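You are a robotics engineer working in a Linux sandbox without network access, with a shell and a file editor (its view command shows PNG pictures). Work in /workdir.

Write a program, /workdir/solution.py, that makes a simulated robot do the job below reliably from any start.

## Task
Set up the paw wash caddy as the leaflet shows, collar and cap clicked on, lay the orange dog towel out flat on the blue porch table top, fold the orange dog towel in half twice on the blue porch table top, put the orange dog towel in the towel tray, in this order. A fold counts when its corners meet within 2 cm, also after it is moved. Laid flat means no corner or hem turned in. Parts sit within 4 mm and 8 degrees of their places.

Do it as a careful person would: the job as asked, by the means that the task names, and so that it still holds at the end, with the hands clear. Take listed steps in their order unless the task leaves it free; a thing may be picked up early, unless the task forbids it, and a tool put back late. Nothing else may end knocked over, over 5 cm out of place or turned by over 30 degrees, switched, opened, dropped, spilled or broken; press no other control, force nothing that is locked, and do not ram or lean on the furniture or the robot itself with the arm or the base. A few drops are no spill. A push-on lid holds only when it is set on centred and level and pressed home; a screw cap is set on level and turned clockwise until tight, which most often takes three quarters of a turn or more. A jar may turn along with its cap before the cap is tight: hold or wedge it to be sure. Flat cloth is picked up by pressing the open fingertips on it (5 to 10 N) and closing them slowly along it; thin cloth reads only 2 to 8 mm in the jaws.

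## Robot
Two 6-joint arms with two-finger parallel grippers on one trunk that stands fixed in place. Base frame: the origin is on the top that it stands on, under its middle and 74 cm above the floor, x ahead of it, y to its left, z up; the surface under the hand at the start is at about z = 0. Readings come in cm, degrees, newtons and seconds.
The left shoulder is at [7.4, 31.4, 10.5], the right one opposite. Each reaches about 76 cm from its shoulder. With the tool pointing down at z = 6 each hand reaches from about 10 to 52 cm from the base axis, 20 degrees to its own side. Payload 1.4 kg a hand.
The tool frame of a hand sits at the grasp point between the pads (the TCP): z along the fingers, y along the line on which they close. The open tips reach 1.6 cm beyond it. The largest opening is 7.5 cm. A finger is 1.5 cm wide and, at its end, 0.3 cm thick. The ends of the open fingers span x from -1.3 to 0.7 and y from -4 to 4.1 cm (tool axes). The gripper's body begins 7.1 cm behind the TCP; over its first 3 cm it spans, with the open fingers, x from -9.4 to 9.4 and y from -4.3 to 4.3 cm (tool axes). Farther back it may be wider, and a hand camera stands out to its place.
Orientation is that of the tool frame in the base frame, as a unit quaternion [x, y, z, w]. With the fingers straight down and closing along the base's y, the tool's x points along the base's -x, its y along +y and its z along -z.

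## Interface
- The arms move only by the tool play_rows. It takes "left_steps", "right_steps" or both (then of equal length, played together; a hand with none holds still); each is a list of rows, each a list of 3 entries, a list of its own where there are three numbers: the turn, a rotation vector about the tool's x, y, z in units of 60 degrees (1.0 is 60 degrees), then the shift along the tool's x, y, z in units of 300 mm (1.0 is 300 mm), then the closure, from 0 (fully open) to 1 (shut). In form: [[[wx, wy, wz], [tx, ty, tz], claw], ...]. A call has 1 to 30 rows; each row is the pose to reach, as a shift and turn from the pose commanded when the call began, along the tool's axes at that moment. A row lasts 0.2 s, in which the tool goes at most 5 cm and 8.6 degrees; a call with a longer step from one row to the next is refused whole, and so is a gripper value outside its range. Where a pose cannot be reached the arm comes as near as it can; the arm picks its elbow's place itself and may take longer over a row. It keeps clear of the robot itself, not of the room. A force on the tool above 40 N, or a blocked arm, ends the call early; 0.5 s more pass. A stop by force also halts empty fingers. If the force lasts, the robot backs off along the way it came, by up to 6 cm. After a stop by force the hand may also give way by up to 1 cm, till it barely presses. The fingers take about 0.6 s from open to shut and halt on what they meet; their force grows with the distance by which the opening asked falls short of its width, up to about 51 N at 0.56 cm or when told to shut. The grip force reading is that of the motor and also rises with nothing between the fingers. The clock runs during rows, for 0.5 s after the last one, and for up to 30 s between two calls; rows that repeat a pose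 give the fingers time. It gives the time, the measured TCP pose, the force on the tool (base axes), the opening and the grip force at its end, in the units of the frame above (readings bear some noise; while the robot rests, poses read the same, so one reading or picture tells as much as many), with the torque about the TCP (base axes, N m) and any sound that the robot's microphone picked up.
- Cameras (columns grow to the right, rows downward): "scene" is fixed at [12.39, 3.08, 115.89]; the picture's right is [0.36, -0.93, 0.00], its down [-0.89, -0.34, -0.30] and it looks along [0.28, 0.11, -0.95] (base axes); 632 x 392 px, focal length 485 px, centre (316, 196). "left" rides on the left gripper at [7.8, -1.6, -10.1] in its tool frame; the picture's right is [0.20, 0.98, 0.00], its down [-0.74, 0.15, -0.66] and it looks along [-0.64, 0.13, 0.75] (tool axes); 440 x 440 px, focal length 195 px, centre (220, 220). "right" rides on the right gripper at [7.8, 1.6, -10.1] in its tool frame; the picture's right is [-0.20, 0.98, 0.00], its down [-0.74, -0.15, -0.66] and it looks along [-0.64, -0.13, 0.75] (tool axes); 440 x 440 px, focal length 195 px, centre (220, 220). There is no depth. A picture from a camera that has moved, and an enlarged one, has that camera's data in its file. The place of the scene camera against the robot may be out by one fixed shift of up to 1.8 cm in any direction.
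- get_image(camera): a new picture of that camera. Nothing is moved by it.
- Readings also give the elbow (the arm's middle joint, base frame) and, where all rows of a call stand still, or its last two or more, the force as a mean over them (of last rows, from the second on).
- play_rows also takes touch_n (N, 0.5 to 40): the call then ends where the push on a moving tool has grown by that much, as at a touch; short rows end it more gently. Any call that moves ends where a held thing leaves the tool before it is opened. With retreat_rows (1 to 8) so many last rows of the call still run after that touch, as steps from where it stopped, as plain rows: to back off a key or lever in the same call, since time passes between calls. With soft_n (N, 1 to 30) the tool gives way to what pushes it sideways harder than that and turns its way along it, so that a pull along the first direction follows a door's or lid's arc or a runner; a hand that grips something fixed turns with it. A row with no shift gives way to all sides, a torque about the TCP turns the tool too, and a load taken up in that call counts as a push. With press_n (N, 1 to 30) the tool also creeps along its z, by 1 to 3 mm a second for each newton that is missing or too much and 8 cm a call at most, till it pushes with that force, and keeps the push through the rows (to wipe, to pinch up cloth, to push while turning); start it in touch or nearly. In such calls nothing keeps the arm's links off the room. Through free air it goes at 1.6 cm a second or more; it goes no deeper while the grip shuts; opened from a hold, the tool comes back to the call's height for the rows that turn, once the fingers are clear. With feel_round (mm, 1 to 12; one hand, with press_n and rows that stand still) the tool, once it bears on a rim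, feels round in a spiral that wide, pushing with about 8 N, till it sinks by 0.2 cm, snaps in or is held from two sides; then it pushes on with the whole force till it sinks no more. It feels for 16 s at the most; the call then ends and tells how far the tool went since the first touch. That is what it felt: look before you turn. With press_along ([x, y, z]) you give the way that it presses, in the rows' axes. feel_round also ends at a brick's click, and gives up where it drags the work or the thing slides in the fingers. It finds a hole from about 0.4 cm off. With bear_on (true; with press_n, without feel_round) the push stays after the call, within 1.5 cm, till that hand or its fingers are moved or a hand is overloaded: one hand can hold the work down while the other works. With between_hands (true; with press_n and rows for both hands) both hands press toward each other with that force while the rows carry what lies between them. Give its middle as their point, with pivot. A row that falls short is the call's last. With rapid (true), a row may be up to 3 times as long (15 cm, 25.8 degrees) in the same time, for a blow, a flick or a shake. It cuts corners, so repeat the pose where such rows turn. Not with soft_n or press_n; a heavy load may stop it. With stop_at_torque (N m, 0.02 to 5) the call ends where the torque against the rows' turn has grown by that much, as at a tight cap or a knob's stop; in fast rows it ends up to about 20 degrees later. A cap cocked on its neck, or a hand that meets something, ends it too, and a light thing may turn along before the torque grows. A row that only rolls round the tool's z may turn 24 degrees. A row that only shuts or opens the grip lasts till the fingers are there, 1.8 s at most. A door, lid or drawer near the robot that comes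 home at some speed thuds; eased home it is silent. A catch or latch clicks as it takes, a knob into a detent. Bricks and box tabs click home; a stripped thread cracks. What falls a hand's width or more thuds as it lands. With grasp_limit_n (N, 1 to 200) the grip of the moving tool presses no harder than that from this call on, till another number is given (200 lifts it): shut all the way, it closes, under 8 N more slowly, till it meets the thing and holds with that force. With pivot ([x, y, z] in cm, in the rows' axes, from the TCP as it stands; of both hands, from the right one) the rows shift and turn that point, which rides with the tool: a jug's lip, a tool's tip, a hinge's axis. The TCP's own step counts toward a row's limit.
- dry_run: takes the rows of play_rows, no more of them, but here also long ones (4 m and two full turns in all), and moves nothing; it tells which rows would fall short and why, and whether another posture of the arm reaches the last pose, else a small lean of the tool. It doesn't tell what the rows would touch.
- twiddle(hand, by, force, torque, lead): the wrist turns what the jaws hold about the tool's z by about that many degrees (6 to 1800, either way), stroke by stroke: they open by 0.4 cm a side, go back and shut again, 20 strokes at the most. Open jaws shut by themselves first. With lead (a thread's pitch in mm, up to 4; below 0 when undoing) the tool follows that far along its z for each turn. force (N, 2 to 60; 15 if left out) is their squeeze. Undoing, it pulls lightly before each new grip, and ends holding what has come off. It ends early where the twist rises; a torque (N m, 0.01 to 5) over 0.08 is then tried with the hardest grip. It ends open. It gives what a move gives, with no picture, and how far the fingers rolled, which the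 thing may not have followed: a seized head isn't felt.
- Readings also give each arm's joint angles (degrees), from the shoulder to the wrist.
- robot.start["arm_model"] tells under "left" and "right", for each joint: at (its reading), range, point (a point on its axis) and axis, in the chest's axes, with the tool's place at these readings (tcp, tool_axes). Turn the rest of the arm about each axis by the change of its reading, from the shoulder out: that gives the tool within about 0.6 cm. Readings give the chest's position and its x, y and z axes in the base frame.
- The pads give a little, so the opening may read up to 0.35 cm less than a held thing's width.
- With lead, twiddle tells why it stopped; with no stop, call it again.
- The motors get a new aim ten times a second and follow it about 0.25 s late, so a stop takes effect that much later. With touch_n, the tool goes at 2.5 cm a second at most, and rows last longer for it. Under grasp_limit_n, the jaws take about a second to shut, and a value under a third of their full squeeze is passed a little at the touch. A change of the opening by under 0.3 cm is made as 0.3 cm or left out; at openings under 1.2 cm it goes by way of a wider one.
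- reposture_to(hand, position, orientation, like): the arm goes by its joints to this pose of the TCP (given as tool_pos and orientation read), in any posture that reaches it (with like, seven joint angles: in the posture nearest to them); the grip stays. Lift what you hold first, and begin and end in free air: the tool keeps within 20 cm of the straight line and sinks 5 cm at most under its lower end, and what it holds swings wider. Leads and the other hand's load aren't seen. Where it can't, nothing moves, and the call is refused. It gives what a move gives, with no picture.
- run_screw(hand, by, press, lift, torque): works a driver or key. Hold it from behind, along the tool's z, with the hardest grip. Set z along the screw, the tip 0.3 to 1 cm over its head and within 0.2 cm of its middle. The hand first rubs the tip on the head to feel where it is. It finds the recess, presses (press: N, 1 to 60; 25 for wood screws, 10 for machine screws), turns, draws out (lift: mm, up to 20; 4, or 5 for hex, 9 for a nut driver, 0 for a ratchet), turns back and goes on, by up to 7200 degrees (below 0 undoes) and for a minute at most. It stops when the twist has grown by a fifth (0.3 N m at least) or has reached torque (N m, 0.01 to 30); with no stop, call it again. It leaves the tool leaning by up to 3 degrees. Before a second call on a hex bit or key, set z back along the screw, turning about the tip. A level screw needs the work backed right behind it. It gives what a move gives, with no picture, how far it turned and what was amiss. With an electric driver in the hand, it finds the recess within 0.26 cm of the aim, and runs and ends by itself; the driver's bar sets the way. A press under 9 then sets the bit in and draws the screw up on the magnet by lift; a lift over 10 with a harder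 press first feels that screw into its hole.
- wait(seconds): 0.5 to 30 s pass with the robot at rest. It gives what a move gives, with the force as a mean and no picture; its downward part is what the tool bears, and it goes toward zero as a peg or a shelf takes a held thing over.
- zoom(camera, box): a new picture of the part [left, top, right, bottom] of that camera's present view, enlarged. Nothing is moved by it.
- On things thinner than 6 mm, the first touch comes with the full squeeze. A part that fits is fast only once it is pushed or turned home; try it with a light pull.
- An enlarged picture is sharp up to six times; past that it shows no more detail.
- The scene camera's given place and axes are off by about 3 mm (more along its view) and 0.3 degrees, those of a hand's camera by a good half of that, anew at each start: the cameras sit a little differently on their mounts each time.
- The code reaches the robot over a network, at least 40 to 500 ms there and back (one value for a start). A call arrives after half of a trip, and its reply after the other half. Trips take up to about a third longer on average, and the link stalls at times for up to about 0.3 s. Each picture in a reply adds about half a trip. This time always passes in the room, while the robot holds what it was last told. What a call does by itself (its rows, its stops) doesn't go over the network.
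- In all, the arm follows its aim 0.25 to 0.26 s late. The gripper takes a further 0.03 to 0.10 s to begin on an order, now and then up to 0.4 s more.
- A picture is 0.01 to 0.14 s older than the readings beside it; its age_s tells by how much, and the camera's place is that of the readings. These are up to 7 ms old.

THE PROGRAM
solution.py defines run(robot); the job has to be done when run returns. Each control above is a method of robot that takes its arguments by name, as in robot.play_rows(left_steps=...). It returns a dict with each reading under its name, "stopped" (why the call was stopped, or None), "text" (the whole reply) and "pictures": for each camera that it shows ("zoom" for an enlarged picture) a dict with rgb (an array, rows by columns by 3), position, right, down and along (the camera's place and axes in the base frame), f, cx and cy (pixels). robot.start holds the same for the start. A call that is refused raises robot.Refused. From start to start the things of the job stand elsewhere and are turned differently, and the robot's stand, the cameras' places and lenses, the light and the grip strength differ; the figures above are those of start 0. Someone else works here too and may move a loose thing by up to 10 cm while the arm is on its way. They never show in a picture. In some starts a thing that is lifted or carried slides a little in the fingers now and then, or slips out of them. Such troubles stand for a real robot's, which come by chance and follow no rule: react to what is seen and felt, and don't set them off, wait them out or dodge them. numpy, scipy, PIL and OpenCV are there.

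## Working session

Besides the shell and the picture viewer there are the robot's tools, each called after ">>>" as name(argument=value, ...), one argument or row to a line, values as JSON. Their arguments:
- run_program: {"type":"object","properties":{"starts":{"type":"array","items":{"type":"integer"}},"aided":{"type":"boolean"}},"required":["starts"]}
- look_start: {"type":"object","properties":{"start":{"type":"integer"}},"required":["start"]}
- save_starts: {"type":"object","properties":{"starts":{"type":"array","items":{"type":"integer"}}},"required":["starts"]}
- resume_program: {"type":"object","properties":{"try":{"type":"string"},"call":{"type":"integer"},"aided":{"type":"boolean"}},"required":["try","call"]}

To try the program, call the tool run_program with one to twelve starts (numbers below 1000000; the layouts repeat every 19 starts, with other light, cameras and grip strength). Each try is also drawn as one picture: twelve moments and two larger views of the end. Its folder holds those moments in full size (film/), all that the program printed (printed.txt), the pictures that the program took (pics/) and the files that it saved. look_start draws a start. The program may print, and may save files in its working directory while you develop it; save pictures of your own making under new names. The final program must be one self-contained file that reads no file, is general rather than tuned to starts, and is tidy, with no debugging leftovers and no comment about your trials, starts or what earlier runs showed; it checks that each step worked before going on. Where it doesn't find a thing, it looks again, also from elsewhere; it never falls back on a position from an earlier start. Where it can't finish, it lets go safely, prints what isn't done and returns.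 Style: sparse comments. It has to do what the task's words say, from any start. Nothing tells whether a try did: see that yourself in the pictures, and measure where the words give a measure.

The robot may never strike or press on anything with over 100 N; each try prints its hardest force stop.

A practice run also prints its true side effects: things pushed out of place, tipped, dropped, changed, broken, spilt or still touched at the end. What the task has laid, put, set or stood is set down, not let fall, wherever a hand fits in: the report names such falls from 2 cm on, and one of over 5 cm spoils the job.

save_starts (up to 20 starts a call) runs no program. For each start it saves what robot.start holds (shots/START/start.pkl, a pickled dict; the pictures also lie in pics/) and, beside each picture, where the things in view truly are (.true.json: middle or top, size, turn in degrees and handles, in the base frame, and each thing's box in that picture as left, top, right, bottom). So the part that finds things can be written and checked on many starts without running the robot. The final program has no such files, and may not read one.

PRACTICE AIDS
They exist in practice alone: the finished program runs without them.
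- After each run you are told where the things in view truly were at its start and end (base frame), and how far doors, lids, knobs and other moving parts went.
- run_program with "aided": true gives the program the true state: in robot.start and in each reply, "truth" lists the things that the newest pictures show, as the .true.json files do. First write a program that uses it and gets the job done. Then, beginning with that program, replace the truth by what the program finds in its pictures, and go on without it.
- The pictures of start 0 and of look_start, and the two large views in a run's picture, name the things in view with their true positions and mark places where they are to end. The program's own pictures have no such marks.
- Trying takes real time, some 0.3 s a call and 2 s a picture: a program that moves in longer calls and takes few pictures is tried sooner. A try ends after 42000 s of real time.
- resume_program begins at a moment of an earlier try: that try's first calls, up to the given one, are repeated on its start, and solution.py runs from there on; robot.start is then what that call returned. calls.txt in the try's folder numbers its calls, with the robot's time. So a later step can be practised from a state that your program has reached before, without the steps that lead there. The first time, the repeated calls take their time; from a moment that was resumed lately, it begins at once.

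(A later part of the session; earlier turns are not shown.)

```bash
cd /workdir && ls runs | tail -14 && for s in 124 129; do echo == $s; ls runs/136_start$s; tail -60 runs/136_start$s/log.txt | cut -c1-260; done
```

```text
134_start122
134_start123
136_start115
136_start124
136_start125
136_start126
136_start127
136_start128
136_start129
136_start130
136_start131
136_start200
136_start211
136_start213
== 124
calls.txt
ck_failed_103.pkl
ck_failed_107.pkl
ck_failed_111.pkl
ck_failed_115.pkl
ck_failed_91.pkl
ck_failed_95.pkl
ck_failed_99.pkl
d0006_mark.jpg
d0008_mark.jpg
d0010_mark.jpg
d0012_mark.jpg
d0014_mark.jpg
d0016_mark.jpg
d0018_mark.jpg
d0020_mark.jpg
d0022_mark.jpg
d0024_mark.jpg
d0026_mark.jpg
d0028_mark.jpg
d0047_see_washer.jpg
d0053_see_washer.jpg
d0055_gripped_washer.jpg
d0057_held_washer.jpg
d0059_held_washer.jpg
d0060_caddy.jpg
d0062_held_washer.jpg
d0063_caddy.jpg
d0065_held_washer.jpg
d0066_caddy.jpg
d0070_held_washer.jpg
d0072_held_washer.jpg
d0075_seated_washer.jpg
d0077_see_liner.jpg
d0083_see_liner.jpg
d0085_gripped_liner.jpg
d0087_held_liner.jpg
d0089_held_liner.jpg
d0090_base.jpg
d0091_failed.jpg
d0095_failed.jpg
d0099_failed.jpg
d0103_failed.jpg
d0107_failed.jpg
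d0111_failed.jpg
d0115_failed.jpg
d0117_held_liner.jpg
d0119_held_liner.jpg
d0121_held_liner.jpg
film
film.png
log.txt
pics
printed.txt
solution.py
[66 t=81 r=105] hover [-0.17  0.09  1.01] [11.26  0.87]
[67 t=83 r=107] in [-0.13 -0.05  0.6 ] [10.78  0.8 ] [-0.02 -1.69  0.15 -0.44  0.42  0.63]
[68 t=84 r=109] in [ 0.25  0.08 -0.26] [10.34  0.86] [-0.05  0.71  0.45 -0.65  0.39  0.26]
[69 t=88 r=114] in [ 0.1 -0.  -1.3] [3.12 0.05] [ 0.13 -1.65  0.41 -0.73  0.41 -0.22]
[70 t=88 r=115] held washer [ 0.02  0.01 -0.  ] [-0.18 -0.04] [0.68 0.68 0.61] true [0.03 0.04 0.06]
[70 t=88 r=115] entered? [ 0.12  0.01 -1.3 ] [2.94 0.  ]
[72 t=90 r=119] held washer [-0.01  0.   -0.  ] [ 0.1 -0. ] [0.66 0.71 0.48] true [0.05 0.   0.05]
[72 t=90 r=119] in [ 0.06 -0.01 -2.52] [-0.16 -0.08] want -2.7
[75 t=94 r=123] SEATED washer [-0.65 -0.    0.11] [2.76 0.5 ] 0.79  [ 0.26 -0.07  0.  ]
[75 t=94 r=124] plan liner [ 2.2  40.   16.38]
[75 t=94 r=124] travel left [32.54 37.82 12.1 ] height None room 2.3 1.5
[77 t=98 r=128] see liner [0.07 0.11 0.07] 0.95 0.79
[83 t=103 r=134] see liner [-0.03 -0.03 -0.01] 0.91 0.8
[83 t=103 r=134] at grasp [-0.21  0.01 -0.14] 0.6212212031337446
[84 t=105 r=136] grip 4.06 4.4 9.4
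[85 t=105 r=137] gripped [0.09 0.01 0.  ] [-0.35 -0.22] 0.88 4.6 [0.16 0.31 0.02]
[87 t=106 r=140] held liner [ 0.08  0.01 -0.01] [-0.56 -0.09] [0.85 0.89 0.84] true [0.22 0.33 0.12]
[87 t=106 r=140] travel left [55.06 33.8  19.21] height None room 1.3 1.1
[89 t=112 r=149] held liner [-0.07 -0.01 -0.  ] [-2.    0.05] [0.7  0.87 0.87] true [ 0.13 -0.14  0.04]
[90 t=112 r=149] seat [ 0.18 -0.14  0.17] 0.87
[90 t=112 r=149] FAILED liner the left hand cannot reach [56. 34. 19.]
[92 t=114 r=153] travel left [21.42 48.41 22.  ] height None room 0.5 -0.5
[94 t=118 r=159] moved? caddy None 0.98
[94 t=118 r=159] FAILED liner a place is out of reach of the left hand
[96 t=120 r=163] travel left [21.42 48.41 22.  ] height None room 2.2 2.0
[98 t=121 r=164] moved? caddy None 0.98
[98 t=121 r=165] FAILED liner a place is out of reach of the left hand
[100 t=124 r=168] travel left [21.42 48.41 22.  ] height None room 2.2 1.8
[102 t=125 r=170] moved? caddy None 0.98
[102 t=125 r=171] FAILED liner a place is out of reach of the left hand
[104 t=127 r=174] travel left [21.42 48.41 22.  ] height None room 2.2 2.0
[106 t=128 r=176] moved? caddy None 0.98
[106 t=128 r=176] FAILED liner a place is out of reach of the left hand
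[108 t=131 r=180] travel left [21.42 48.41 22.  ] height None room 2.2 1.8
[110 t=132 r=182] moved? caddy None 0.98
[110 t=132 r=182] FAILED liner a place is out of reach of the left hand
[112 t=134 r=186] travel left [21.42 48.41 22.  ] height None room 2.2 2.0
[114 t=135 r=188] moved? caddy None 0.98
[114 t=135 r=188] FAILED liner a place is out of reach of the left hand
[115 t=135 r=189] STOPPED Traceback (most recent call last):
  File "solution.py", line 2823, in run
    w.ready_left(); w.assemble(); w.ready_right(); dbg_keep(w, 'both'); w.choose_place()
                    ~~~~~~~~~~^^
  File "solution.py", line 2046, in assemble
    self.put(name)
    ~~~~~~~~^^^^^^
  File "solution.py", line 1925, in put
    self.travel(arm, arm.ik(tool(start + 1.2, -0.15, lean), margin=2))
    ~~~~~~~~~~~^^^^^^^^^^^^^^^^^^^^^^^^^^^^^^^^^^^^^^^^^^^^^^^^^^^^^^^
  File "solution.py", line 1363, in travel
    raise Failed(f'a place is out of reach of the {arm.side} hand')
<run_path>.Failed: a place is out of reach of the left hand

[115 t=135 r=191] set down [26. 56.  0.] [0. 0. 1.] 15.8
[115 t=135 r=191] travel left [25.88 55.94 12.26] height None room 4.3 2.0
[117 t=140 r=199] held liner [ 0.18 -0.   -0.02] [-1.17 -0.01] [0.89 0.88 0.83] true [-0.15  0.43 -0.06]
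[119 t=142 r=202] held liner [-0.03  0.   -0.01] [ 0.23 -0.04] [0.89 0.9  0.46] true [-0.09  0.49 -0.05]
[121 t=143 r=205] held liner [-0.36 -0.05  0.02] [2.48 0.26] [0.89 0.93 0.72] true [-0.14  0.49 -0.06]
[121 t=143 r=205] down [[ 0.03  0.04  1.  ]
 [25.76 55.64  0.2 ]]
== 129
calls.txt
ck_failed_102.pkl
ck_failed_106.pkl
ck_failed_110.pkl
ck_failed_114.pkl
ck_failed_118.pkl
ck_failed_94.pkl
ck_failed_98.pkl
d0006_mark.jpg
d0008_mark.jpg
d0010_mark.jpg
d0012_mark.jpg
d0014_mark.jpg
d0016_mark.jpg
d0018_mark.jpg
d0020_mark.jpg
d0022_mark.jpg
d0024_mark.jpg
d0026_mark.jpg
d0028_mark.jpg
d0047_see_washer.jpg
d0053_see_washer.jpg
d0055_gripped_washer.jpg
d0057_held_washer.jpg
d0059_held_washer.jpg
d0060_caddy.jpg
d0062_held_washer.jpg
d0063_caddy.jpg
d0065_held_washer.jpg
d0066_caddy.jpg
d0070_held_washer.jpg
d0072_held_washer.jpg
d0075_seated_washer.jpg
d0077_see_liner.jpg
d0083_see_liner.jpg
d0085_gripped_liner.jpg
d0087_held_liner.jpg
d0089_held_liner.jpg
d0090_base.jpg
d0092_held_liner.jpg
d0093_base.jpg
d0094_failed.jpg
d0098_failed.jpg
d0102_failed.jpg
d0106_failed.jpg
d0110_failed.jpg
d0114_failed.jpg
d0118_failed.jpg
d0120_held_liner.jpg
d0122_held_liner.jpg
d0124_held_liner.jpg
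film
film.png
log.txt
pics
printed.txt
solution.py
[69 t=107 r=135] in [-0.06  0.04 -1.4 ] [3.34 0.27] [-0.05 -1.68  0.11 -0.67  0.34  0.54]
[70 t=107 r=137] held washer [-0.02  0.02 -0.  ] [ 0.04 -0.16] [0.77 0.76 0.75] true [-0.17  0.27  0.07]
[70 t=107 r=137] entered? [-0.07  0.06 -1.4 ] [3.39 0.12]
[72 t=110 r=141] held washer [-0.01  0.01  0.  ] [-0.03 -0.08] [0.75 0.76 0.32] true [-0.1   0.18  0.12]
[72 t=110 r=141] in [-0.07 -0.01 -2.56] [-0.03 -0.16] want -2.7
[75 t=114 r=145] SEATED washer [-0.42 -0.08  0.14] [2.32 0.2 ] 0.79  [0.26 0.13 0.  ]
[75 t=114 r=147] plan liner [ 1.82 40.   10.13]
[75 t=114 r=147] travel left [36.86 35.53 12.1 ] height None room 2.3 1.6
[77 t=119 r=151] see liner [-0.06  0.17 -0.07] 0.8 0.74
[83 t=125 r=158] see liner [0.29 0.   0.02] 0.72 0.68
[83 t=125 r=158] at grasp [ 0.05  0.05 -0.27] 0.22355201534950864
[84 t=127 r=160] grip 4.05 4.4 9.5
[85 t=127 r=161] gripped [0.   0.09 0.04] [-0.33 -0.06] 0.79 -1.1 [ 0.05  0.14 -0.06]
[87 t=129 r=164] held liner [ 0.5  -0.09 -0.09] [-1.67  0.41] [0.6  0.7  0.69] true [0.77 0.23 0.09]
[87 t=129 r=165] travel left [53.68 33.4  19.62] height None room 1.3 1.1
[89 t=134 r=174] held liner [ 0.16  0.07 -0.02] [-1.07 -0.17] [0.62 0.66 0.63] true [ 0.69  0.02 -0.18]
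[90 t=134 r=175] seat [ 0.23 -0.19  0.15] 0.82
[92 t=138 r=181] held liner [ 0.06  0.01 -0.02] [-0.38  0.02] [0.69 0.7  0.57] true [ 0.61  0.27 -0.1 ]
[93 t=138 r=182] seat [ 0.14 -0.05  0.19] 0.8
[93 t=138 r=182] hover [-0.16 -0.11  1.14] [10.66  0.74]
[93 t=138 r=182] FAILED liner the left hand cannot reach [54. 33. 20.]
[95 t=142 r=187] travel left [12.2  53.19 22.  ] height None room -0.4 -1.8
[97 t=146 r=194] moved? caddy None 0.92
[97 t=146 r=194] FAILED liner a place is out of reach of the left hand
[99 t=149 r=199] travel left [12.2  53.19 22.  ] height None room 5.7 2.0
[101 t=150 r=202] moved? caddy None 0.91
[101 t=150 r=202] FAILED liner a place is out of reach of the left hand
[103 t=153 r=207] travel left [12.2  53.19 22.  ] height None room 5.7 2.0
[105 t=154 r=209] moved? caddy None 0.91
[105 t=154 r=209] FAILED liner a place is out of reach of the left hand
[107 t=157 r=214] travel left [12.2  53.19 22.  ] height None room 5.7 2.0
[109 t=158 r=217] moved? caddy None 0.92
[109 t=158 r=217] FAILED liner a place is out of reach of the left hand
[111 t=161 r=222] travel left [12.2  53.19 22.  ] height None room 5.7 2.0
[113 t=162 r=224] moved? caddy None 0.91
[113 t=162 r=225] FAILED liner a place is out of reach of the left hand
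[115 t=165 r=230] travel left [12.2  53.19 22.  ] height None room 5.7 2.0
[117 t=166 r=232] moved? caddy None 0.92
[117 t=166 r=232] FAILED liner a place is out of reach of the left hand
[118 t=166 r=234] STOPPED Traceback (most recent call last):
  File "solution.py", line 2823, in run
    w.ready_left(); w.assemble(); w.ready_right(); dbg_keep(w, 'both'); w.choose_place()
                    ~~~~~~~~~~^^
  File "solution.py", line 2046, in assemble
    self.put(name)
    ~~~~~~~~^^^^^^
  File "solution.py", line 1925, in put
    self.travel(arm, arm.ik(tool(start + 1.2, -0.15, lean), margin=2))
    ~~~~~~~~~~~^^^^^^^^^^^^^^^^^^^^^^^^^^^^^^^^^^^^^^^^^^^^^^^^^^^^^^^
  File "solution.py", line 1363, in travel
    raise Failed(f'a place is out of reach of the {arm.side} hand')
<run_path>.Failed: a place is out of reach of the left hand

[118 t=166 r=237] set down [41. 14.  0.] [0. 0. 1.] 15.503024378356034
[118 t=166 r=238] travel left [40.12 14.37 12.64] height 15 room 3.8 2.0
[120 t=175 r=250] held liner [ 0.09  0.01 -0.03] [0.65 0.05] [0.65 0.72 0.66] true [ 0.44 -0.3  -0.31]
[122 t=178 r=254] held liner [ 0.01 -0.    0.01] [-0.03  0.07] [0.75 0.76 0.78] true [ 0.49 -0.17 -0.32]
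[124 t=180 r=258] held liner [-0.05 -0.01  0.01] [0.41 0.07] [0.8  0.81 0.81] true [ 0.53 -0.27 -0.29]
[124 t=180 r=258] down [[ 0.01 -0.    1.  ]
 [40.82 14.07 -0.04]]
```

```bash
cd /workdir && cat src/n_fit.py
```

```text
# For each part: what it goes on, the height of its foot there, and the height at which it enters.
SEATS = {'washer': (None, CADDY_FLOOR, CADDY_TOP), 'liner': ('washer', 0.3, 8.2), 'collar': ('washer', 6.85, 8.2),
         'soap': (None, CADDY_FLOOR, CADDY_TOP), 'brush': (None, CADDY_FLOOR, CADDY_TOP),
         'balm': (None, CADDY_FLOOR, CADDY_TOP), 'cap': ('balm', 5.8, 7.5)}
LIDS = ('collar', 'cap')
SQUEEZE = {'liner': 11, 'cap': 30}
# Parts go in aslant, from a little behind their seats, so that their lowest edge finds the way.
LEAN = {'collar': 8.0, 'cap': 16.0}
BEHIND = {'collar': 0.3, 'cap': 0.35}
SCAN_SPOTS = [(-35, 23, 19, 14), (0, 21, 19, 14), (40, 23, 19, 14), (25, 34, 19, 20), (-20, 34, 19, 20)]


class Fitter(Worker):
    """Puts the caddy's parts together with the left hand."""

    def __init__(self, robot):
        super().__init__(robot)
        self.places = {}
        self.held = None
        self.squash = 0.0
        self.done = []

    def note(self, name, T):
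        part = PARTS[name]
        self.places[name] = T
        self.posts[name] = (T[0, 3], T[1, 3], part.radius, T[2, 3] + part.height)
        if self.lies(name):
            self.posts[name] = [(*c[:2], part.radius, 2 * part.radius) for c in part.balls(T)[0]]

    def lies(self, name):
        return self.places[name][2, 2] < 0.5

    def forget(self, name):
        self.places.pop(name, None)
        self.posts.pop(name, None)

    def blockers(self):
        return join(self.robot_balls(), *[PARTS[name].balls(T) for name, T in self.places.items()])

    def loose(self):
        return [name for name in PARTS if name not in self.filled and not (self.held and self.held[0] == name)]

    def hold(self, name, grip):
        self.held = name and (name, grip)
        self.load[self.left] = PARTS[name].balls(grip) if name else NOTHING

    def mask(self, *but):
        """A test for points hidden by the robot, the caddy or parts other than these."""
        balls = join(*[b for arm in self.arms for b in (self.hand(arm, loaded=False), arm.links())])
        others = {name: T for name, T in self.places.items() if name not in but}
        if self.held and self.held[0] not in but:
            others[self.held[0]] = self.left.pose() @ self.held[1]

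        def test(view, X):
            out = hidden(view, X, balls)
            for name, T in others.items():
                if np.linalg.norm(T[:2, 3] - X[:, :2].mean(0)) < 25:
                    out |= PARTS[name].covers(T, view.eye, X, 0.15)
            way = view.eye - X
            at = apply(inv(self.caddy), X + way * ((CADDY_TOP - X[:, 2]) / way[:, 2])[:, None])
            return out | (X[:, 2] < CADDY_TOP + 0.1) & (np.abs(at[:, :2]).max(1) < CADDY_SIDE / 2 + 0.3)
        return test

    @staticmethod
    def ends(name, T):
        return apply(T, [(0, 0, 0), (0, 0, PARTS[name].height)])

    def overview(self):
        return [self.evidence(None, grid((20, 58), (y - 19, y + 19), 19, 5.0), 2) for y in (14, 48)]

    def scan(self, upset=False):
        """Finds every loose part, with the scene camera and the left hand's camera. After an upset some may lie."""
        arm = self.left
        for attempt in range(3):
            self.posts['unknown'] = PARTS_BLANKET
            views = []
            for bearing, radius, height, pitch in SCAN_SPOTS:
                bearing += (0, 14, -14)[attempt]
                self.travel(arm, arm.ik(hand_pose(arm.base + radius * toward(bearing) + height * UP, bearing, pitch)))
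                views.append(self.evidence(arm))
            self.park([arm], PARTS_AREA)
            views += self.overview()
            for name in self.filled:
                for e in views:
                    e.explain(PARTS[name], self.places[name])
            spots = grid((14, 62), (-12, 72), 0.6)
            spots = spots[np.abs(apply(inv(self.caddy), spots)[:, :2]).max(1) > CADDY_SIDE / 2 + 0.5]
            missing = []
            for name in self.loose():
                self.forget(name)
                spot, score = search_standing(views, PARTS[name], spots)
                T = upright(spot)
                dbg('scan', name, spot, round(score, 2))  #DBG
                if upset or attempt:
                    fallen, rival = search_lying(views, PARTS[name], spots)
                    dbg('scan lying', name, fallen[:3, 3], heading(fallen[:3, 2]), round(rival, 2))  #DBG
                    if rival > score + 0.05 and name not in LIDS:
                        T, score = fallen, rival
                if score < 0.55 - 0.08 * attempt:
                    missing.append(name)
                    continue
                self.note(name, T)
                for e in views:
                    e.explain(PARTS[name], self.places[name])
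            self.posts['towel'] = carve(views, 'towel', (20, 64), (-26, 30), 8)
            self.fence_caddy()
            if not missing:
                del self.posts['unknown']
                return
        raise Failed('not found: ' + ', '.join(missing))

    def fence_caddy(self):
        self.posts['caddy'] = np.c_[apply(self.caddy, grid((-6, 6), (-6, 6), 2))[:, :2], [(1.8, CADDY_TOP)] * 49]
        for name in self.filled:
            self.note(name, upright(self.seat(name)[0]))

    def undisturbed(self):
        """Tells if no loose part is seen to be missing from its place."""
        views = self.overview() + [self.evidence(self.left)]
        for name in self.loose():
            own = [copy.copy(e) for e in views]
            for e in own:
                e.free = e.free.copy()
                for other, T in self.places.items():
                    if other != name:
                        e.explain(PARTS[other], T)
            T = self.places[name]
            score, seen = rate_all(own, PARTS[name], T[:3, :3], T[:3, 3] + grid((-0.6, 0.6), (-0.6, 0.6), 0.6))
            if seen.min() > 0.5 and score.max() < 0.2:
                dbg('gone', name, score.max(), seen.min())  #DBG
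                return False
        return True

    def seat(self, name):
        """Where a part's foot is to end, and the height at which it enters."""
        base, depth, rim = SEATS[name]
        if base is None:
            return apply(self.caddy, HOLES[name][:2] + (depth,)), rim
        return apply(self.places[base], depth * UP), self.places[base][2, 3] + rim

    @staticmethod
    def span(name):
        return min(OPEN, 2 * PARTS[name].radius + 1.8)

    @staticmethod
    def stance(foot, yaw, lean=0.0):
        """The pose of a part that faces along yaw, with its foot swung ahead by lean."""
        return frame(foot, turn([0, 0, np.radians(yaw)]) @ turn([0, -np.radians(lean), 0]))

    @staticmethod
    def grip_pose(name, pitch):
        """The hand's pose in the axes of the part; the pads' lowest corners come to lie by its axis."""
        part, t = PARTS[name], np.radians(pitch)
        back = 0.8 * (1.6 * np.sin(t) - 0.5 * np.cos(t))
        return hand_pose(vec(-back, 0, part.grip), 0, pitch)

    def grasps(self, name, foot, grip, lift, ignore, lean=0, margin=6):
        """Ways for the hand to hold a part that stands at `foot`, best first: (rating, yaw)."""
        arm, out = self.left, []
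        others = join(NOTHING, *[PARTS[other].balls(T) for other, T in self.places.items() if other not in ignore])
        for swing in range(-100, 101, 10):
            yaw = arm.bearing(foot) + swing
            q = arm.ik(self.stance(foot, yaw) @ grip, margin=margin * (3 if lean > 0 else 1))
            high = None if q is None else arm.ik(self.stance(foot + lift * UP, yaw, lean) @ grip, q, margin=margin - 1)
            if high is not None:
                path = [q, (q + high) / 2, high]
                room = self.clear(arm, path, self.span(name), ignore + ['towel'])
                room = min(room, self.clear(arm, path, self.span(name), ignore) + 1.0)
                hides = hidden(self.cameras['left'].at(arm.camera(q)), foot + PARTS[name].skin[0], others).mean()
                out.append((min(room, 1.5) - 3 * max(0, 0.5 - room) - 0.006 * abs(swing) - 1.5 * hides, yaw))
        return sorted(out, reverse=True)

    def ways_in(self, name, grip, margin=6):
        foot, rim = self.seat(name)
        base = [SEATS[name][0], 'liner'] if SEATS[name][0] else []
        return self.grasps(name, foot, grip, rim - foot[2] + 2.0, [name] + base, LEAN.get(name, -11.0), margin)

    def plan(self, name):
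        """The pitch and heading of the hand for taking a part, so that it can also set it in."""
        options = []
        for pitch in range(20, 49, 4):
            take = self.grasps(name, self.places[name][:3, 3], self.grip_pose(name, pitch), 5, [name])
            put = take and self.ways_in(name, self.grip_pose(name, pitch - 2))
            if put:
                options.append((take[0][0] + put[0][0] - 0.02 * pitch, pitch, take[0][1]))
        if not options:
            raise Failed(f'the {name} is out of reach')
        dbg('plan', name, np.array(max(options)))  #DBG
        return max(options)[1:]

    def sight_part(self, name, reach=0.0):
        """Looks at a part on the table with the hand's camera. Notes its pose and tells if it is there."""
        part, T = PARTS[name], self.places[name]
        e = self.evidence(self.left, self.ends(name, T), part.radius + 1 + reach)
        for other, place in self.places.items():
            if other != name and np.linalg.norm(place[:2, 3] - e.view.eye[:2]) < np.linalg.norm(T[:2, 3] - e.view.eye[:2]):
                e.explain(PARTS[other], place)
        near = self.ends(name, T).mean(0) * [1, 1, 0] + grid((-reach, reach), (-reach, reach), 0.3)
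        if reach and self.lies(name):
            T = search_lying([e], part, near, heading(T[:3, 2]) + vec(-15, 0, 15))[0]
        elif reach:
            T = upright(search_standing([e], part, near)[0])
        spread = (0.05, 1, 1, 8, 0, 0) if self.lies(name) else (1, 1, 0.05, 0, 0, 0)
        T, matched, _ = fit_part(e.view, part, T, spread, self.mask(name))
        score = rate_all([e], part, T[:3, :3], T[None, :3, 3])[0][0]
        dbg('see', name, T[:3, 3] - self.places[name][:3, 3], round(matched, 2), round(score, 2))  #DBG
        dbg_part('see_' + name, e.view, [(part, T)])  #DBG
        if matched < (0.3 if score > 0.55 else 0.45) or score < (0.25 if reach else 0.05):
            return False
        self.note(name, T)
        return True

    def holds(self):
        return bool(self.held) and self.left.claw > 0.9 and self.left.opening > PARTS[self.held[0]].width - 1.0

    def sight_held(self):
        """Fits the held part anew, as it may have slid or swung in the fingers."""
        arm, (name, grip) = self.left, self.held
        part, T = PARTS[name], arm.pose() @ grip
        if not self.holds():
            raise Failed(f'the {name} slipped out of the fingers')
        e = self.evidence(arm, self.ends(name, T), part.radius + 2)
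        centre, guesses = apply(T, part.grip * UP), []
        slides = grid((-1.5, 1.5), (-2.4, 2.4), 0.3)[:, [0, 2, 1]]
        for swing in range(-42, 43, 3):
            R = T[:3, :3] @ turn([0, np.radians(swing), 0])
            spots = centre + (slides - part.grip * UP) @ R.T
            score = rate_all([e], part, R, spots)[0] - 0.01 * np.linalg.norm(slides, axis=1) - 0.001 * abs(swing)
            guesses.append((score.max(), frame(spots[score.argmax()], R)))
        mask, slid = self.mask(name), max(guesses, key=lambda g: g[0])[1]
        fits = [fit_part(e.view, part, G, (play, 0.03, play, 0.3, 3, 0), mask, 0.5, self.squash)
                for G, play in ((T, 0.03), (T, 0.4), (slid, 0.4))]
        now = fits[np.argmax([f[1] for f in fits] - vec(0, 0.06, 0.08))][0]
        D = inv(T) @ now  #DBG
        dbg('held', name, D[:3, 3], tilt(D), np.array([f[1] for f in fits]), 'true', dbg_off(self, name, now))  #DBG
        dbg_part('held_' + name, e.view, [(part, now)])  #DBG
        self.hold(name, inv(arm.pose()) @ now)

    def sight_end(self, name):
        """Looks at one end of a lying part; of the cups, only that tells which end is the open one."""
        arm, part, T = self.left, PARTS[name], self.places[name]
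        options = []
        for end, swing, height in itertools.product((0, 1), (0, 30, -30, 55, -55), (10, 15, 20)):
            centre, out = self.ends(name, T)[end], (2 * end - 1) * T[:3, 2]
            q = arm.ik(hand_pose(centre + height * UP + 0.6 * (height - 13) * out, heading(-out) + swing, 25), margin=5)
            if q is not None and self.clear(arm, [q], OPEN) > 1.5:
                options.append((unit(arm.camera(q)[:3, 3] - centre) @ out - 0.01 * height, end, q))
        if not options:
            raise Failed(f'the {name} lies out of sight')
        _, end, q = max(options, key=lambda o: o[0])
        self.travel(arm, q, 0)
        if not self.sight_part(name, 1.5):
            raise Failed(f'the {name} was moved')
        T = self.places[name]
        view = self.look(arm, self.ends(name, T)[end], part.radius + 1)
        rim, within = (sample(tones(view.rgb)[..., 2], view.project(apply(T, ring(k * part.radius, end * part.height)[0])))
                       for k in (0.89, 0.5))
        dbg('end', end, np.median(rim - within), np.std(within), np.std(rim)); dbg_part('end', view, [(part, T)])  #DBG
        if name in ('washer', 'liner') and (np.median(rim - within) > 0.15) != end:
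            self.note(name, lying(self.ends(name, T).mean(0), heading(-T[:3, 2]), part))

    def pick_up(self, name):
        """Takes a lying part, if possible with the hand leaning so that it can stand the part up."""
        arm, part = self.left, PARTS[name]
        levels = min(part.grip, part.height - 1.6), part.height / 2, 1.8

        def grasp(level, back, pitch, above):
            T = self.places[name]
            tip = apply(T, level * UP) * [1, 1, 0] + (max(0.4, part.radius - 1.3) + above) * UP
            return tip_pose(tip, hand_pose(tip, heading(T[:3, 2]) + back, pitch)[:3, :3])

        self.sight_end(name)
        options = []
        for way in itertools.product(levels, (0, 180), (0, 10, -10, 20, -30, -34, -26)):
            path = [arm.ik(grasp(*way, above), margin=5) for above in (0, 3)]
            if all(q is not None for q in path):
                room = self.clear(arm, path, self.span(name), [name])
                options.append((min(room, 0.8) + (way[:2] == (levels[0], 0) and way[2] < -20) - 0.005 * len(options), way))
        if not options or max(options)[0] < -0.5:
            raise Failed(f'the {name} lies out of reach')
        way = max(options)[1]
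        dbg('lying plan', name, max(options))  #DBG
        self.travel(arm, self.upward(arm, arm.ik(grasp(*way, 3), margin=2), 2 * part.radius + 4.5), 1 - self.span(name) / OPEN)
        if not self.sight_part(name, 1.0):
            raise Failed(f'the {name} was moved')
        self.move(arm, grasp(*way, 3), grasp(*way, 1), speed=1.5)
        self.arrive(arm, grasp(*way, 0), UP)
        self.close_on(name, self.places[name], (0.06, 0.5, 0.5, 4, 0.7))

    def close_on(self, name, T, spread):
        """Grips a part whose pose is about T, and lifts it."""
        arm, part = self.left, PARTS[name]
        self.grip(arm, 0, 1, grasp_limit_n=SQUEEZE.get(name, 40))
        dbg('grip', arm.opening, part.width, _STATE['reply']['left_gripper_force'])  #DBG
        if abs(arm.opening - part.width) > 0.9:
            raise Failed(f'the fingers missed the {name}')
        view = self.look(arm, self.ends(name, T), part.radius + 1)
        T, matched, self.squash = fit_part(view, part, T, spread + (4 if name in SQUEEZE else 1,), self.mask(name))
        dbg('gripped', T[:3, 3] - self.places[name][:3, 3], tilt(T), round(matched, 2), round(self.squash, 1), dbg_off(self, name, T))  #DBG
        dbg_part('gripped_' + name, view, [(part, T)])  #DBG
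        self.hold(name, inv(arm.pose()) @ T)
        self.forget(name)
        self.move(arm, shifted(arm.pose(), 3 * UP), speed=1.5)
        self.sight_held()

    def take(self, name, wary):
        """Takes a part; one that lies is stood up first."""
        arm, part = self.left, PARTS[name]
        for attempt in range(3):
            if self.lies(name):
                self.pick_up(name)
                self.set_down()
        if self.lies(name):
            raise Failed(f'the {name} could not be stood up')
        pitch, yaw = self.plan(name)

        def grasp(above=0.0):
            return self.stance(self.places[name][:3, 3] * [1, 1, 0] + above * UP, yaw) @ self.grip_pose(name, pitch)

        above = min(5.0, part.height - part.grip + 3.2)
        self.travel(arm, arm.ik(grasp(above), margin=2), 1 - self.span(name) / OPEN)
        if not self.sight_part(name, 1.5) or wary and not self.undisturbed():
            raise Failed('a part was moved')
        self.move(arm, grasp(above), grasp(1.0), speed=1.5)
        for attempt in range(3):
            self.arrive(arm, grasp(), UP)
            if not self.sight_part(name) and wary:
                raise Failed(f'the {name} was moved')
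            off = apply(inv(grasp()), arm.pose()[:3, 3])
            dbg('at grasp', off, gap(arm.pose(), grasp())[1])  #DBG
            if abs(off[1]) < 0.2 and np.linalg.norm(off) < 0.35:
                break
        self.close_on(name, self.stance(self.places[name][:3, 3], yaw), (0.5, 0.5, 0.06, 0.7, 0.7))

    def aim_at(self, name):
        """One look at the held part and its seat. Gives the seat as the hand's camera has it."""
        arm, base = self.left, SEATS[name][0]
        foot, rim = self.seat(name)
        self.sight_held()
        if base is None:
            view = self.look(arm, self.outline('caddy'), 1)
            fits = [fit_mark(view, self.marks['caddy'], shifted(self.caddy, d), self.blockers(), (0.6, 0.6, 0.3, 0.5, 0.5, 1))
                    for d in [0] + [0.6 * toward(a) for a in (0, 90, 180, 270)]]
            C, _, matched = fits[np.argmax([f[2] for f in fits] + vec(0.08, 0, 0, 0, 0))]
            seen = apply(C, HOLES[name][:2] + (CADDY_TOP,))
            dbg_part('caddy', view, [(self.marks['caddy'], C)])  #DBG
        else:
            view = self.look(arm, self.ends(base, self.places[base]), PARTS[base].radius + 1)
            B, matched, _ = fit_part(view, PARTS[base], self.places[base], (0.5, 0.5, 0.1, 0.3, 0.3, 0), self.mask(base))
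            seen = apply(B, SEATS[name][2] * UP)
            dbg_part('base', view, [(PARTS[base], B)])  #DBG
        dbg('seat', seen - [foot[0], foot[1], rim], round(matched, 2))  #DBG
        if matched < 0.3:
            raise Failed(f'the place for the {name} is not where it was')
        return seen

    def put(self, name):
        arm, part = self.left, PARTS[name]
        foot, rim = self.seat(name)
        mouth, depth = vec(foot[0], foot[1], rim), rim - foot[2]
        ways = self.ways_in(name, inv(self.held[1]), 5) or self.ways_in(name, inv(self.held[1]), 3)
        if not ways:
            self.set_down()
            raise Failed(f'the place for the {name} is out of reach')
        yaw = ways[0][1]
        ahead = toward(yaw)
        lean = LEAN.get(name, -11.0)

        def tool(height, forward=0.0, lean=0.0):
            """The hand's pose for the part's foot at this height over the mouth, its foot swung ahead by lean."""
            return self.stance(mouth + height * UP + forward * ahead, yaw, lean) @ inv(self.held[1])

        def offset():
            off = (arm.pose() @ self.held[1])[:3, 3] - mouth
            return vec(off @ ahead, off @ np.cross(UP, ahead), off[2])

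        dip = part.radius * np.sin(np.radians(abs(lean)))
        start = 1.2 * (name == 'collar') + 0.7 + dip
        self.travel(arm, arm.ik(tool(start + 1.2, -0.15, lean), margin=2))
        mouth = self.aim_at(name)
        self.heard = ''
        for attempt, aside in enumerate((0, 0, 0.12, -0.12)):
            behind, beyond = -BEHIND.get(name, 0.15) - 0.12 * attempt, 0.15 * (attempt + 1)
            for _ in range(4):
                self.arrive(arm, tool(start, behind, lean), UP)
                mouth = self.aim_at(name) + aside * np.cross(UP, ahead)
                dbg('hover', offset(), tilt(arm.pose() @ self.held[1]))  #DBG
                if abs(offset()[0] - behind) < 0.15 and abs(offset()[1]) < 0.1:
                    break
            inside = min(1.5, depth - 0.2)
            for T in (tool(-0.1 if name == 'cap' else dip, behind, lean), tool(-dip - 0.2, beyond, lean),
                      tool(-inside, 0.7 * beyond, 0.3 * lean * (name not in LIDS))):
                self.move(arm, T, speed=0.6)
                dbg('in', offset(), tilt(arm.pose() @ self.held[1]), arm.aim - arm.q)  #DBG
            self.sight_held()
            dbg('entered?', offset(), tilt(arm.pose() @ self.held[1]))  #DBG
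            if offset()[2] < -0.55 * inside:
                break
            self.move(arm, shifted(arm.pose(), (start + 0.5 - offset()[2]) * UP), speed=1.0)
        else:
            raise Failed(f'the {name} does not go in')
        low = -depth - 0.2 + 1.3 * (name == 'liner')
        self.move(arm, tool(max(low, -inside - 1)), tool(low), speed=0.8)
        self.sight_held()
        dbg('in', offset(), tilt(arm.pose() @ self.held[1]), 'want', low)  #DBG
        if offset()[2] > low + 1.3:
            raise Failed(f'the {name} does not go all the way in')
        if name in LIDS:
            self.press(mouth)
            dbg('in', offset(), tilt(arm.pose() @ self.held[1]), 'want', -depth)  #DBG
        self.filled.append(name)
        self.release(upright(foot))
        for attempt in range(3):
            view = self.look(arm, self.ends(name, self.places[name]), part.radius + 1)
            S, matched, _ = fit_part(view, part, self.places[name], (0.4, 0.4, 0.4, 2, 2, 0), self.mask(name))
            dbg('SEATED', name, S[:3, 3] - foot, tilt(S), round(matched, 2), self.heard, dbg_off(self, name, upright(foot)))  #DBG
            dbg_part('seated_' + name, view, [(part, S)])  #DBG
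            if matched > 0.25:
                return
            self.follow(arm, [self.upward(arm, arm.q, arm.pose()[2, 3] + 2)])
        self.filled.remove(name)
        raise Failed(f'the {name} is not seen in its place')

    def press(self, point):
        """Presses straight down at a point, ever harder, till something clicks."""
        arm = self.left
        T, rest, trim = arm.pose(), arm.aim.copy(), 0
        for force in range(4, 41, 4):
            now = arm.pose()
            off = np.r_[(T[:3, 3] - now[:3, 3]) * [1, 1, 0], np.degrees(turn_of(T[:3, :3] @ now[:3, :3].T))]
            trim = trim + 0.5 * np.linalg.solve(arm.jacobian(arm.q, now[:3, 3]), off)
            aim = rest + trim + arm.strain(arm.q, point, -force * UP)
            reply = self.play({arm: self.split(arm, [aim], 1.0)})
            dbg('press', force, arm.pose()[:3, 3] - T[:3, 3], gap(T, arm.pose())[1], arm.force, arm.aim - arm.q, self.heard)  #DBG
            if 'snap' in self.heard or 'click' in self.heard or reply['stopped']:
                break
        self.play({arm: self.split(arm, [arm.q.copy()], 1.5)})
        if 'snap' not in self.heard and 'click' not in self.heard:
            raise Failed(f'the {self.held[0]} did not click on')

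    def set_down(self):
        """Stands the held part on a free spot of the table; if the hand can't, it lays it across its reach."""
        arm, (name, grip) = self.left, self.held
        part, spots = PARTS[name], grid((26, 41), (14, 56), 3)
        posts = np.vstack([post for key, post in self.posts.items() if key != 'unknown'])
        room = (np.hypot(*(spots[:, None, :2] - posts[:, :2]).T).T - posts[:, 2]).min(1)
        options = []
        for k, swing in itertools.product(np.argsort(-room)[:12], range(-105, 106, 15)):
            yaw = arm.bearing(spots[k]) + swing
            for bonus, T in ((5, self.stance(spots[k], yaw)), (-0.1 * abs(abs(swing) - 95), lying(spots[k], yaw, part))):
                path = [arm.ik(shifted(T, z * UP) @ inv(grip), margin=5) for z in (0, 6)]
                if all(q is not None for q in path) and self.ground_room(arm, path[0]) > 0:
                    options.append((bonus + min(3, self.clear(arm, path, self.span(name), ['unknown'])) * 3 + 0.2 * min(room[k], 9)
                                    - 0.005 * abs(swing), T))
        if not options:
            raise Failed(f'there is no room to set the {name} down')
        T = max(options, key=lambda o: o[0])[1]
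        dbg('set down', T[:3, 3], T[:3, 2], max(o[0] for o in options))  #DBG
        self.travel(arm, arm.ik(shifted(T, 4 * UP) @ inv(grip)))
        for z in (1.5, -0.1):
            self.sight_held()
            self.move(arm, shifted(T, z * UP) @ inv(self.held[1]), speed=0.8)
        self.sight_held(); dbg('down', (arm.pose() @ self.held[1])[:3, 2:].T)  #DBG
        self.release(T)

    def release(self, T):
        """Lets go of the held part, whose pose is about T, and lifts the hand off it."""
        arm, (name, grip) = self.left, self.held
        part = PARTS[name]
        self.note(name, frame(np.r_[(arm.pose() @ grip)[:2, 3], T[2, 3]], T[:3, :3]))
        self.grip(arm, self.span(name), 3)
        self.hold(None, None)
        self.move(arm, shifted(arm.pose(), (3 + (part.radius if self.lies(name) else part.height - part.grip)) * UP), speed=1.5)

    def recover(self):
        """Lifts the hand clear and finds out anew where things are."""
        arm = self.left
        if not arm.synced:
            self.sync(arm)
        if not self.holds():
            self.hold(None, None)
            self.grip(arm, min(OPEN, max(arm.opening + 1.5, 4)))
        self.follow(arm, [self.upward(arm, arm.q, h) for h in np.linspace(arm.pose()[2, 3], 19, 8)], 2.0)
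        self.posts['unknown'] = PARTS_BLANKET
        self.park([arm], PARTS_AREA)
        if self.moved('caddy'):
            self.fence_caddy()
        if self.held:
            del self.posts['unknown']
        else:
            self.scan(True)

    def assemble(self):
        self.scan()
        for name in PARTS:
            for attempt in range(7):
                try:
                    if not self.held:
                        self.take(name, attempt == 0)
                    self.put(name)
                    break
                except Failed as why:
                    dbg('FAILED', name, why)  #DBG
                    dbg_img('failed', self.look(self.left).rgb)  #DBG
                    dbg_keep(self, 'failed')  #DBG
                    print(f'Fitting the {name} goes on after this:', why)
                    if name in self.filled:
                        break
                    if attempt == 6:
                        raise
                    self.recover()
```

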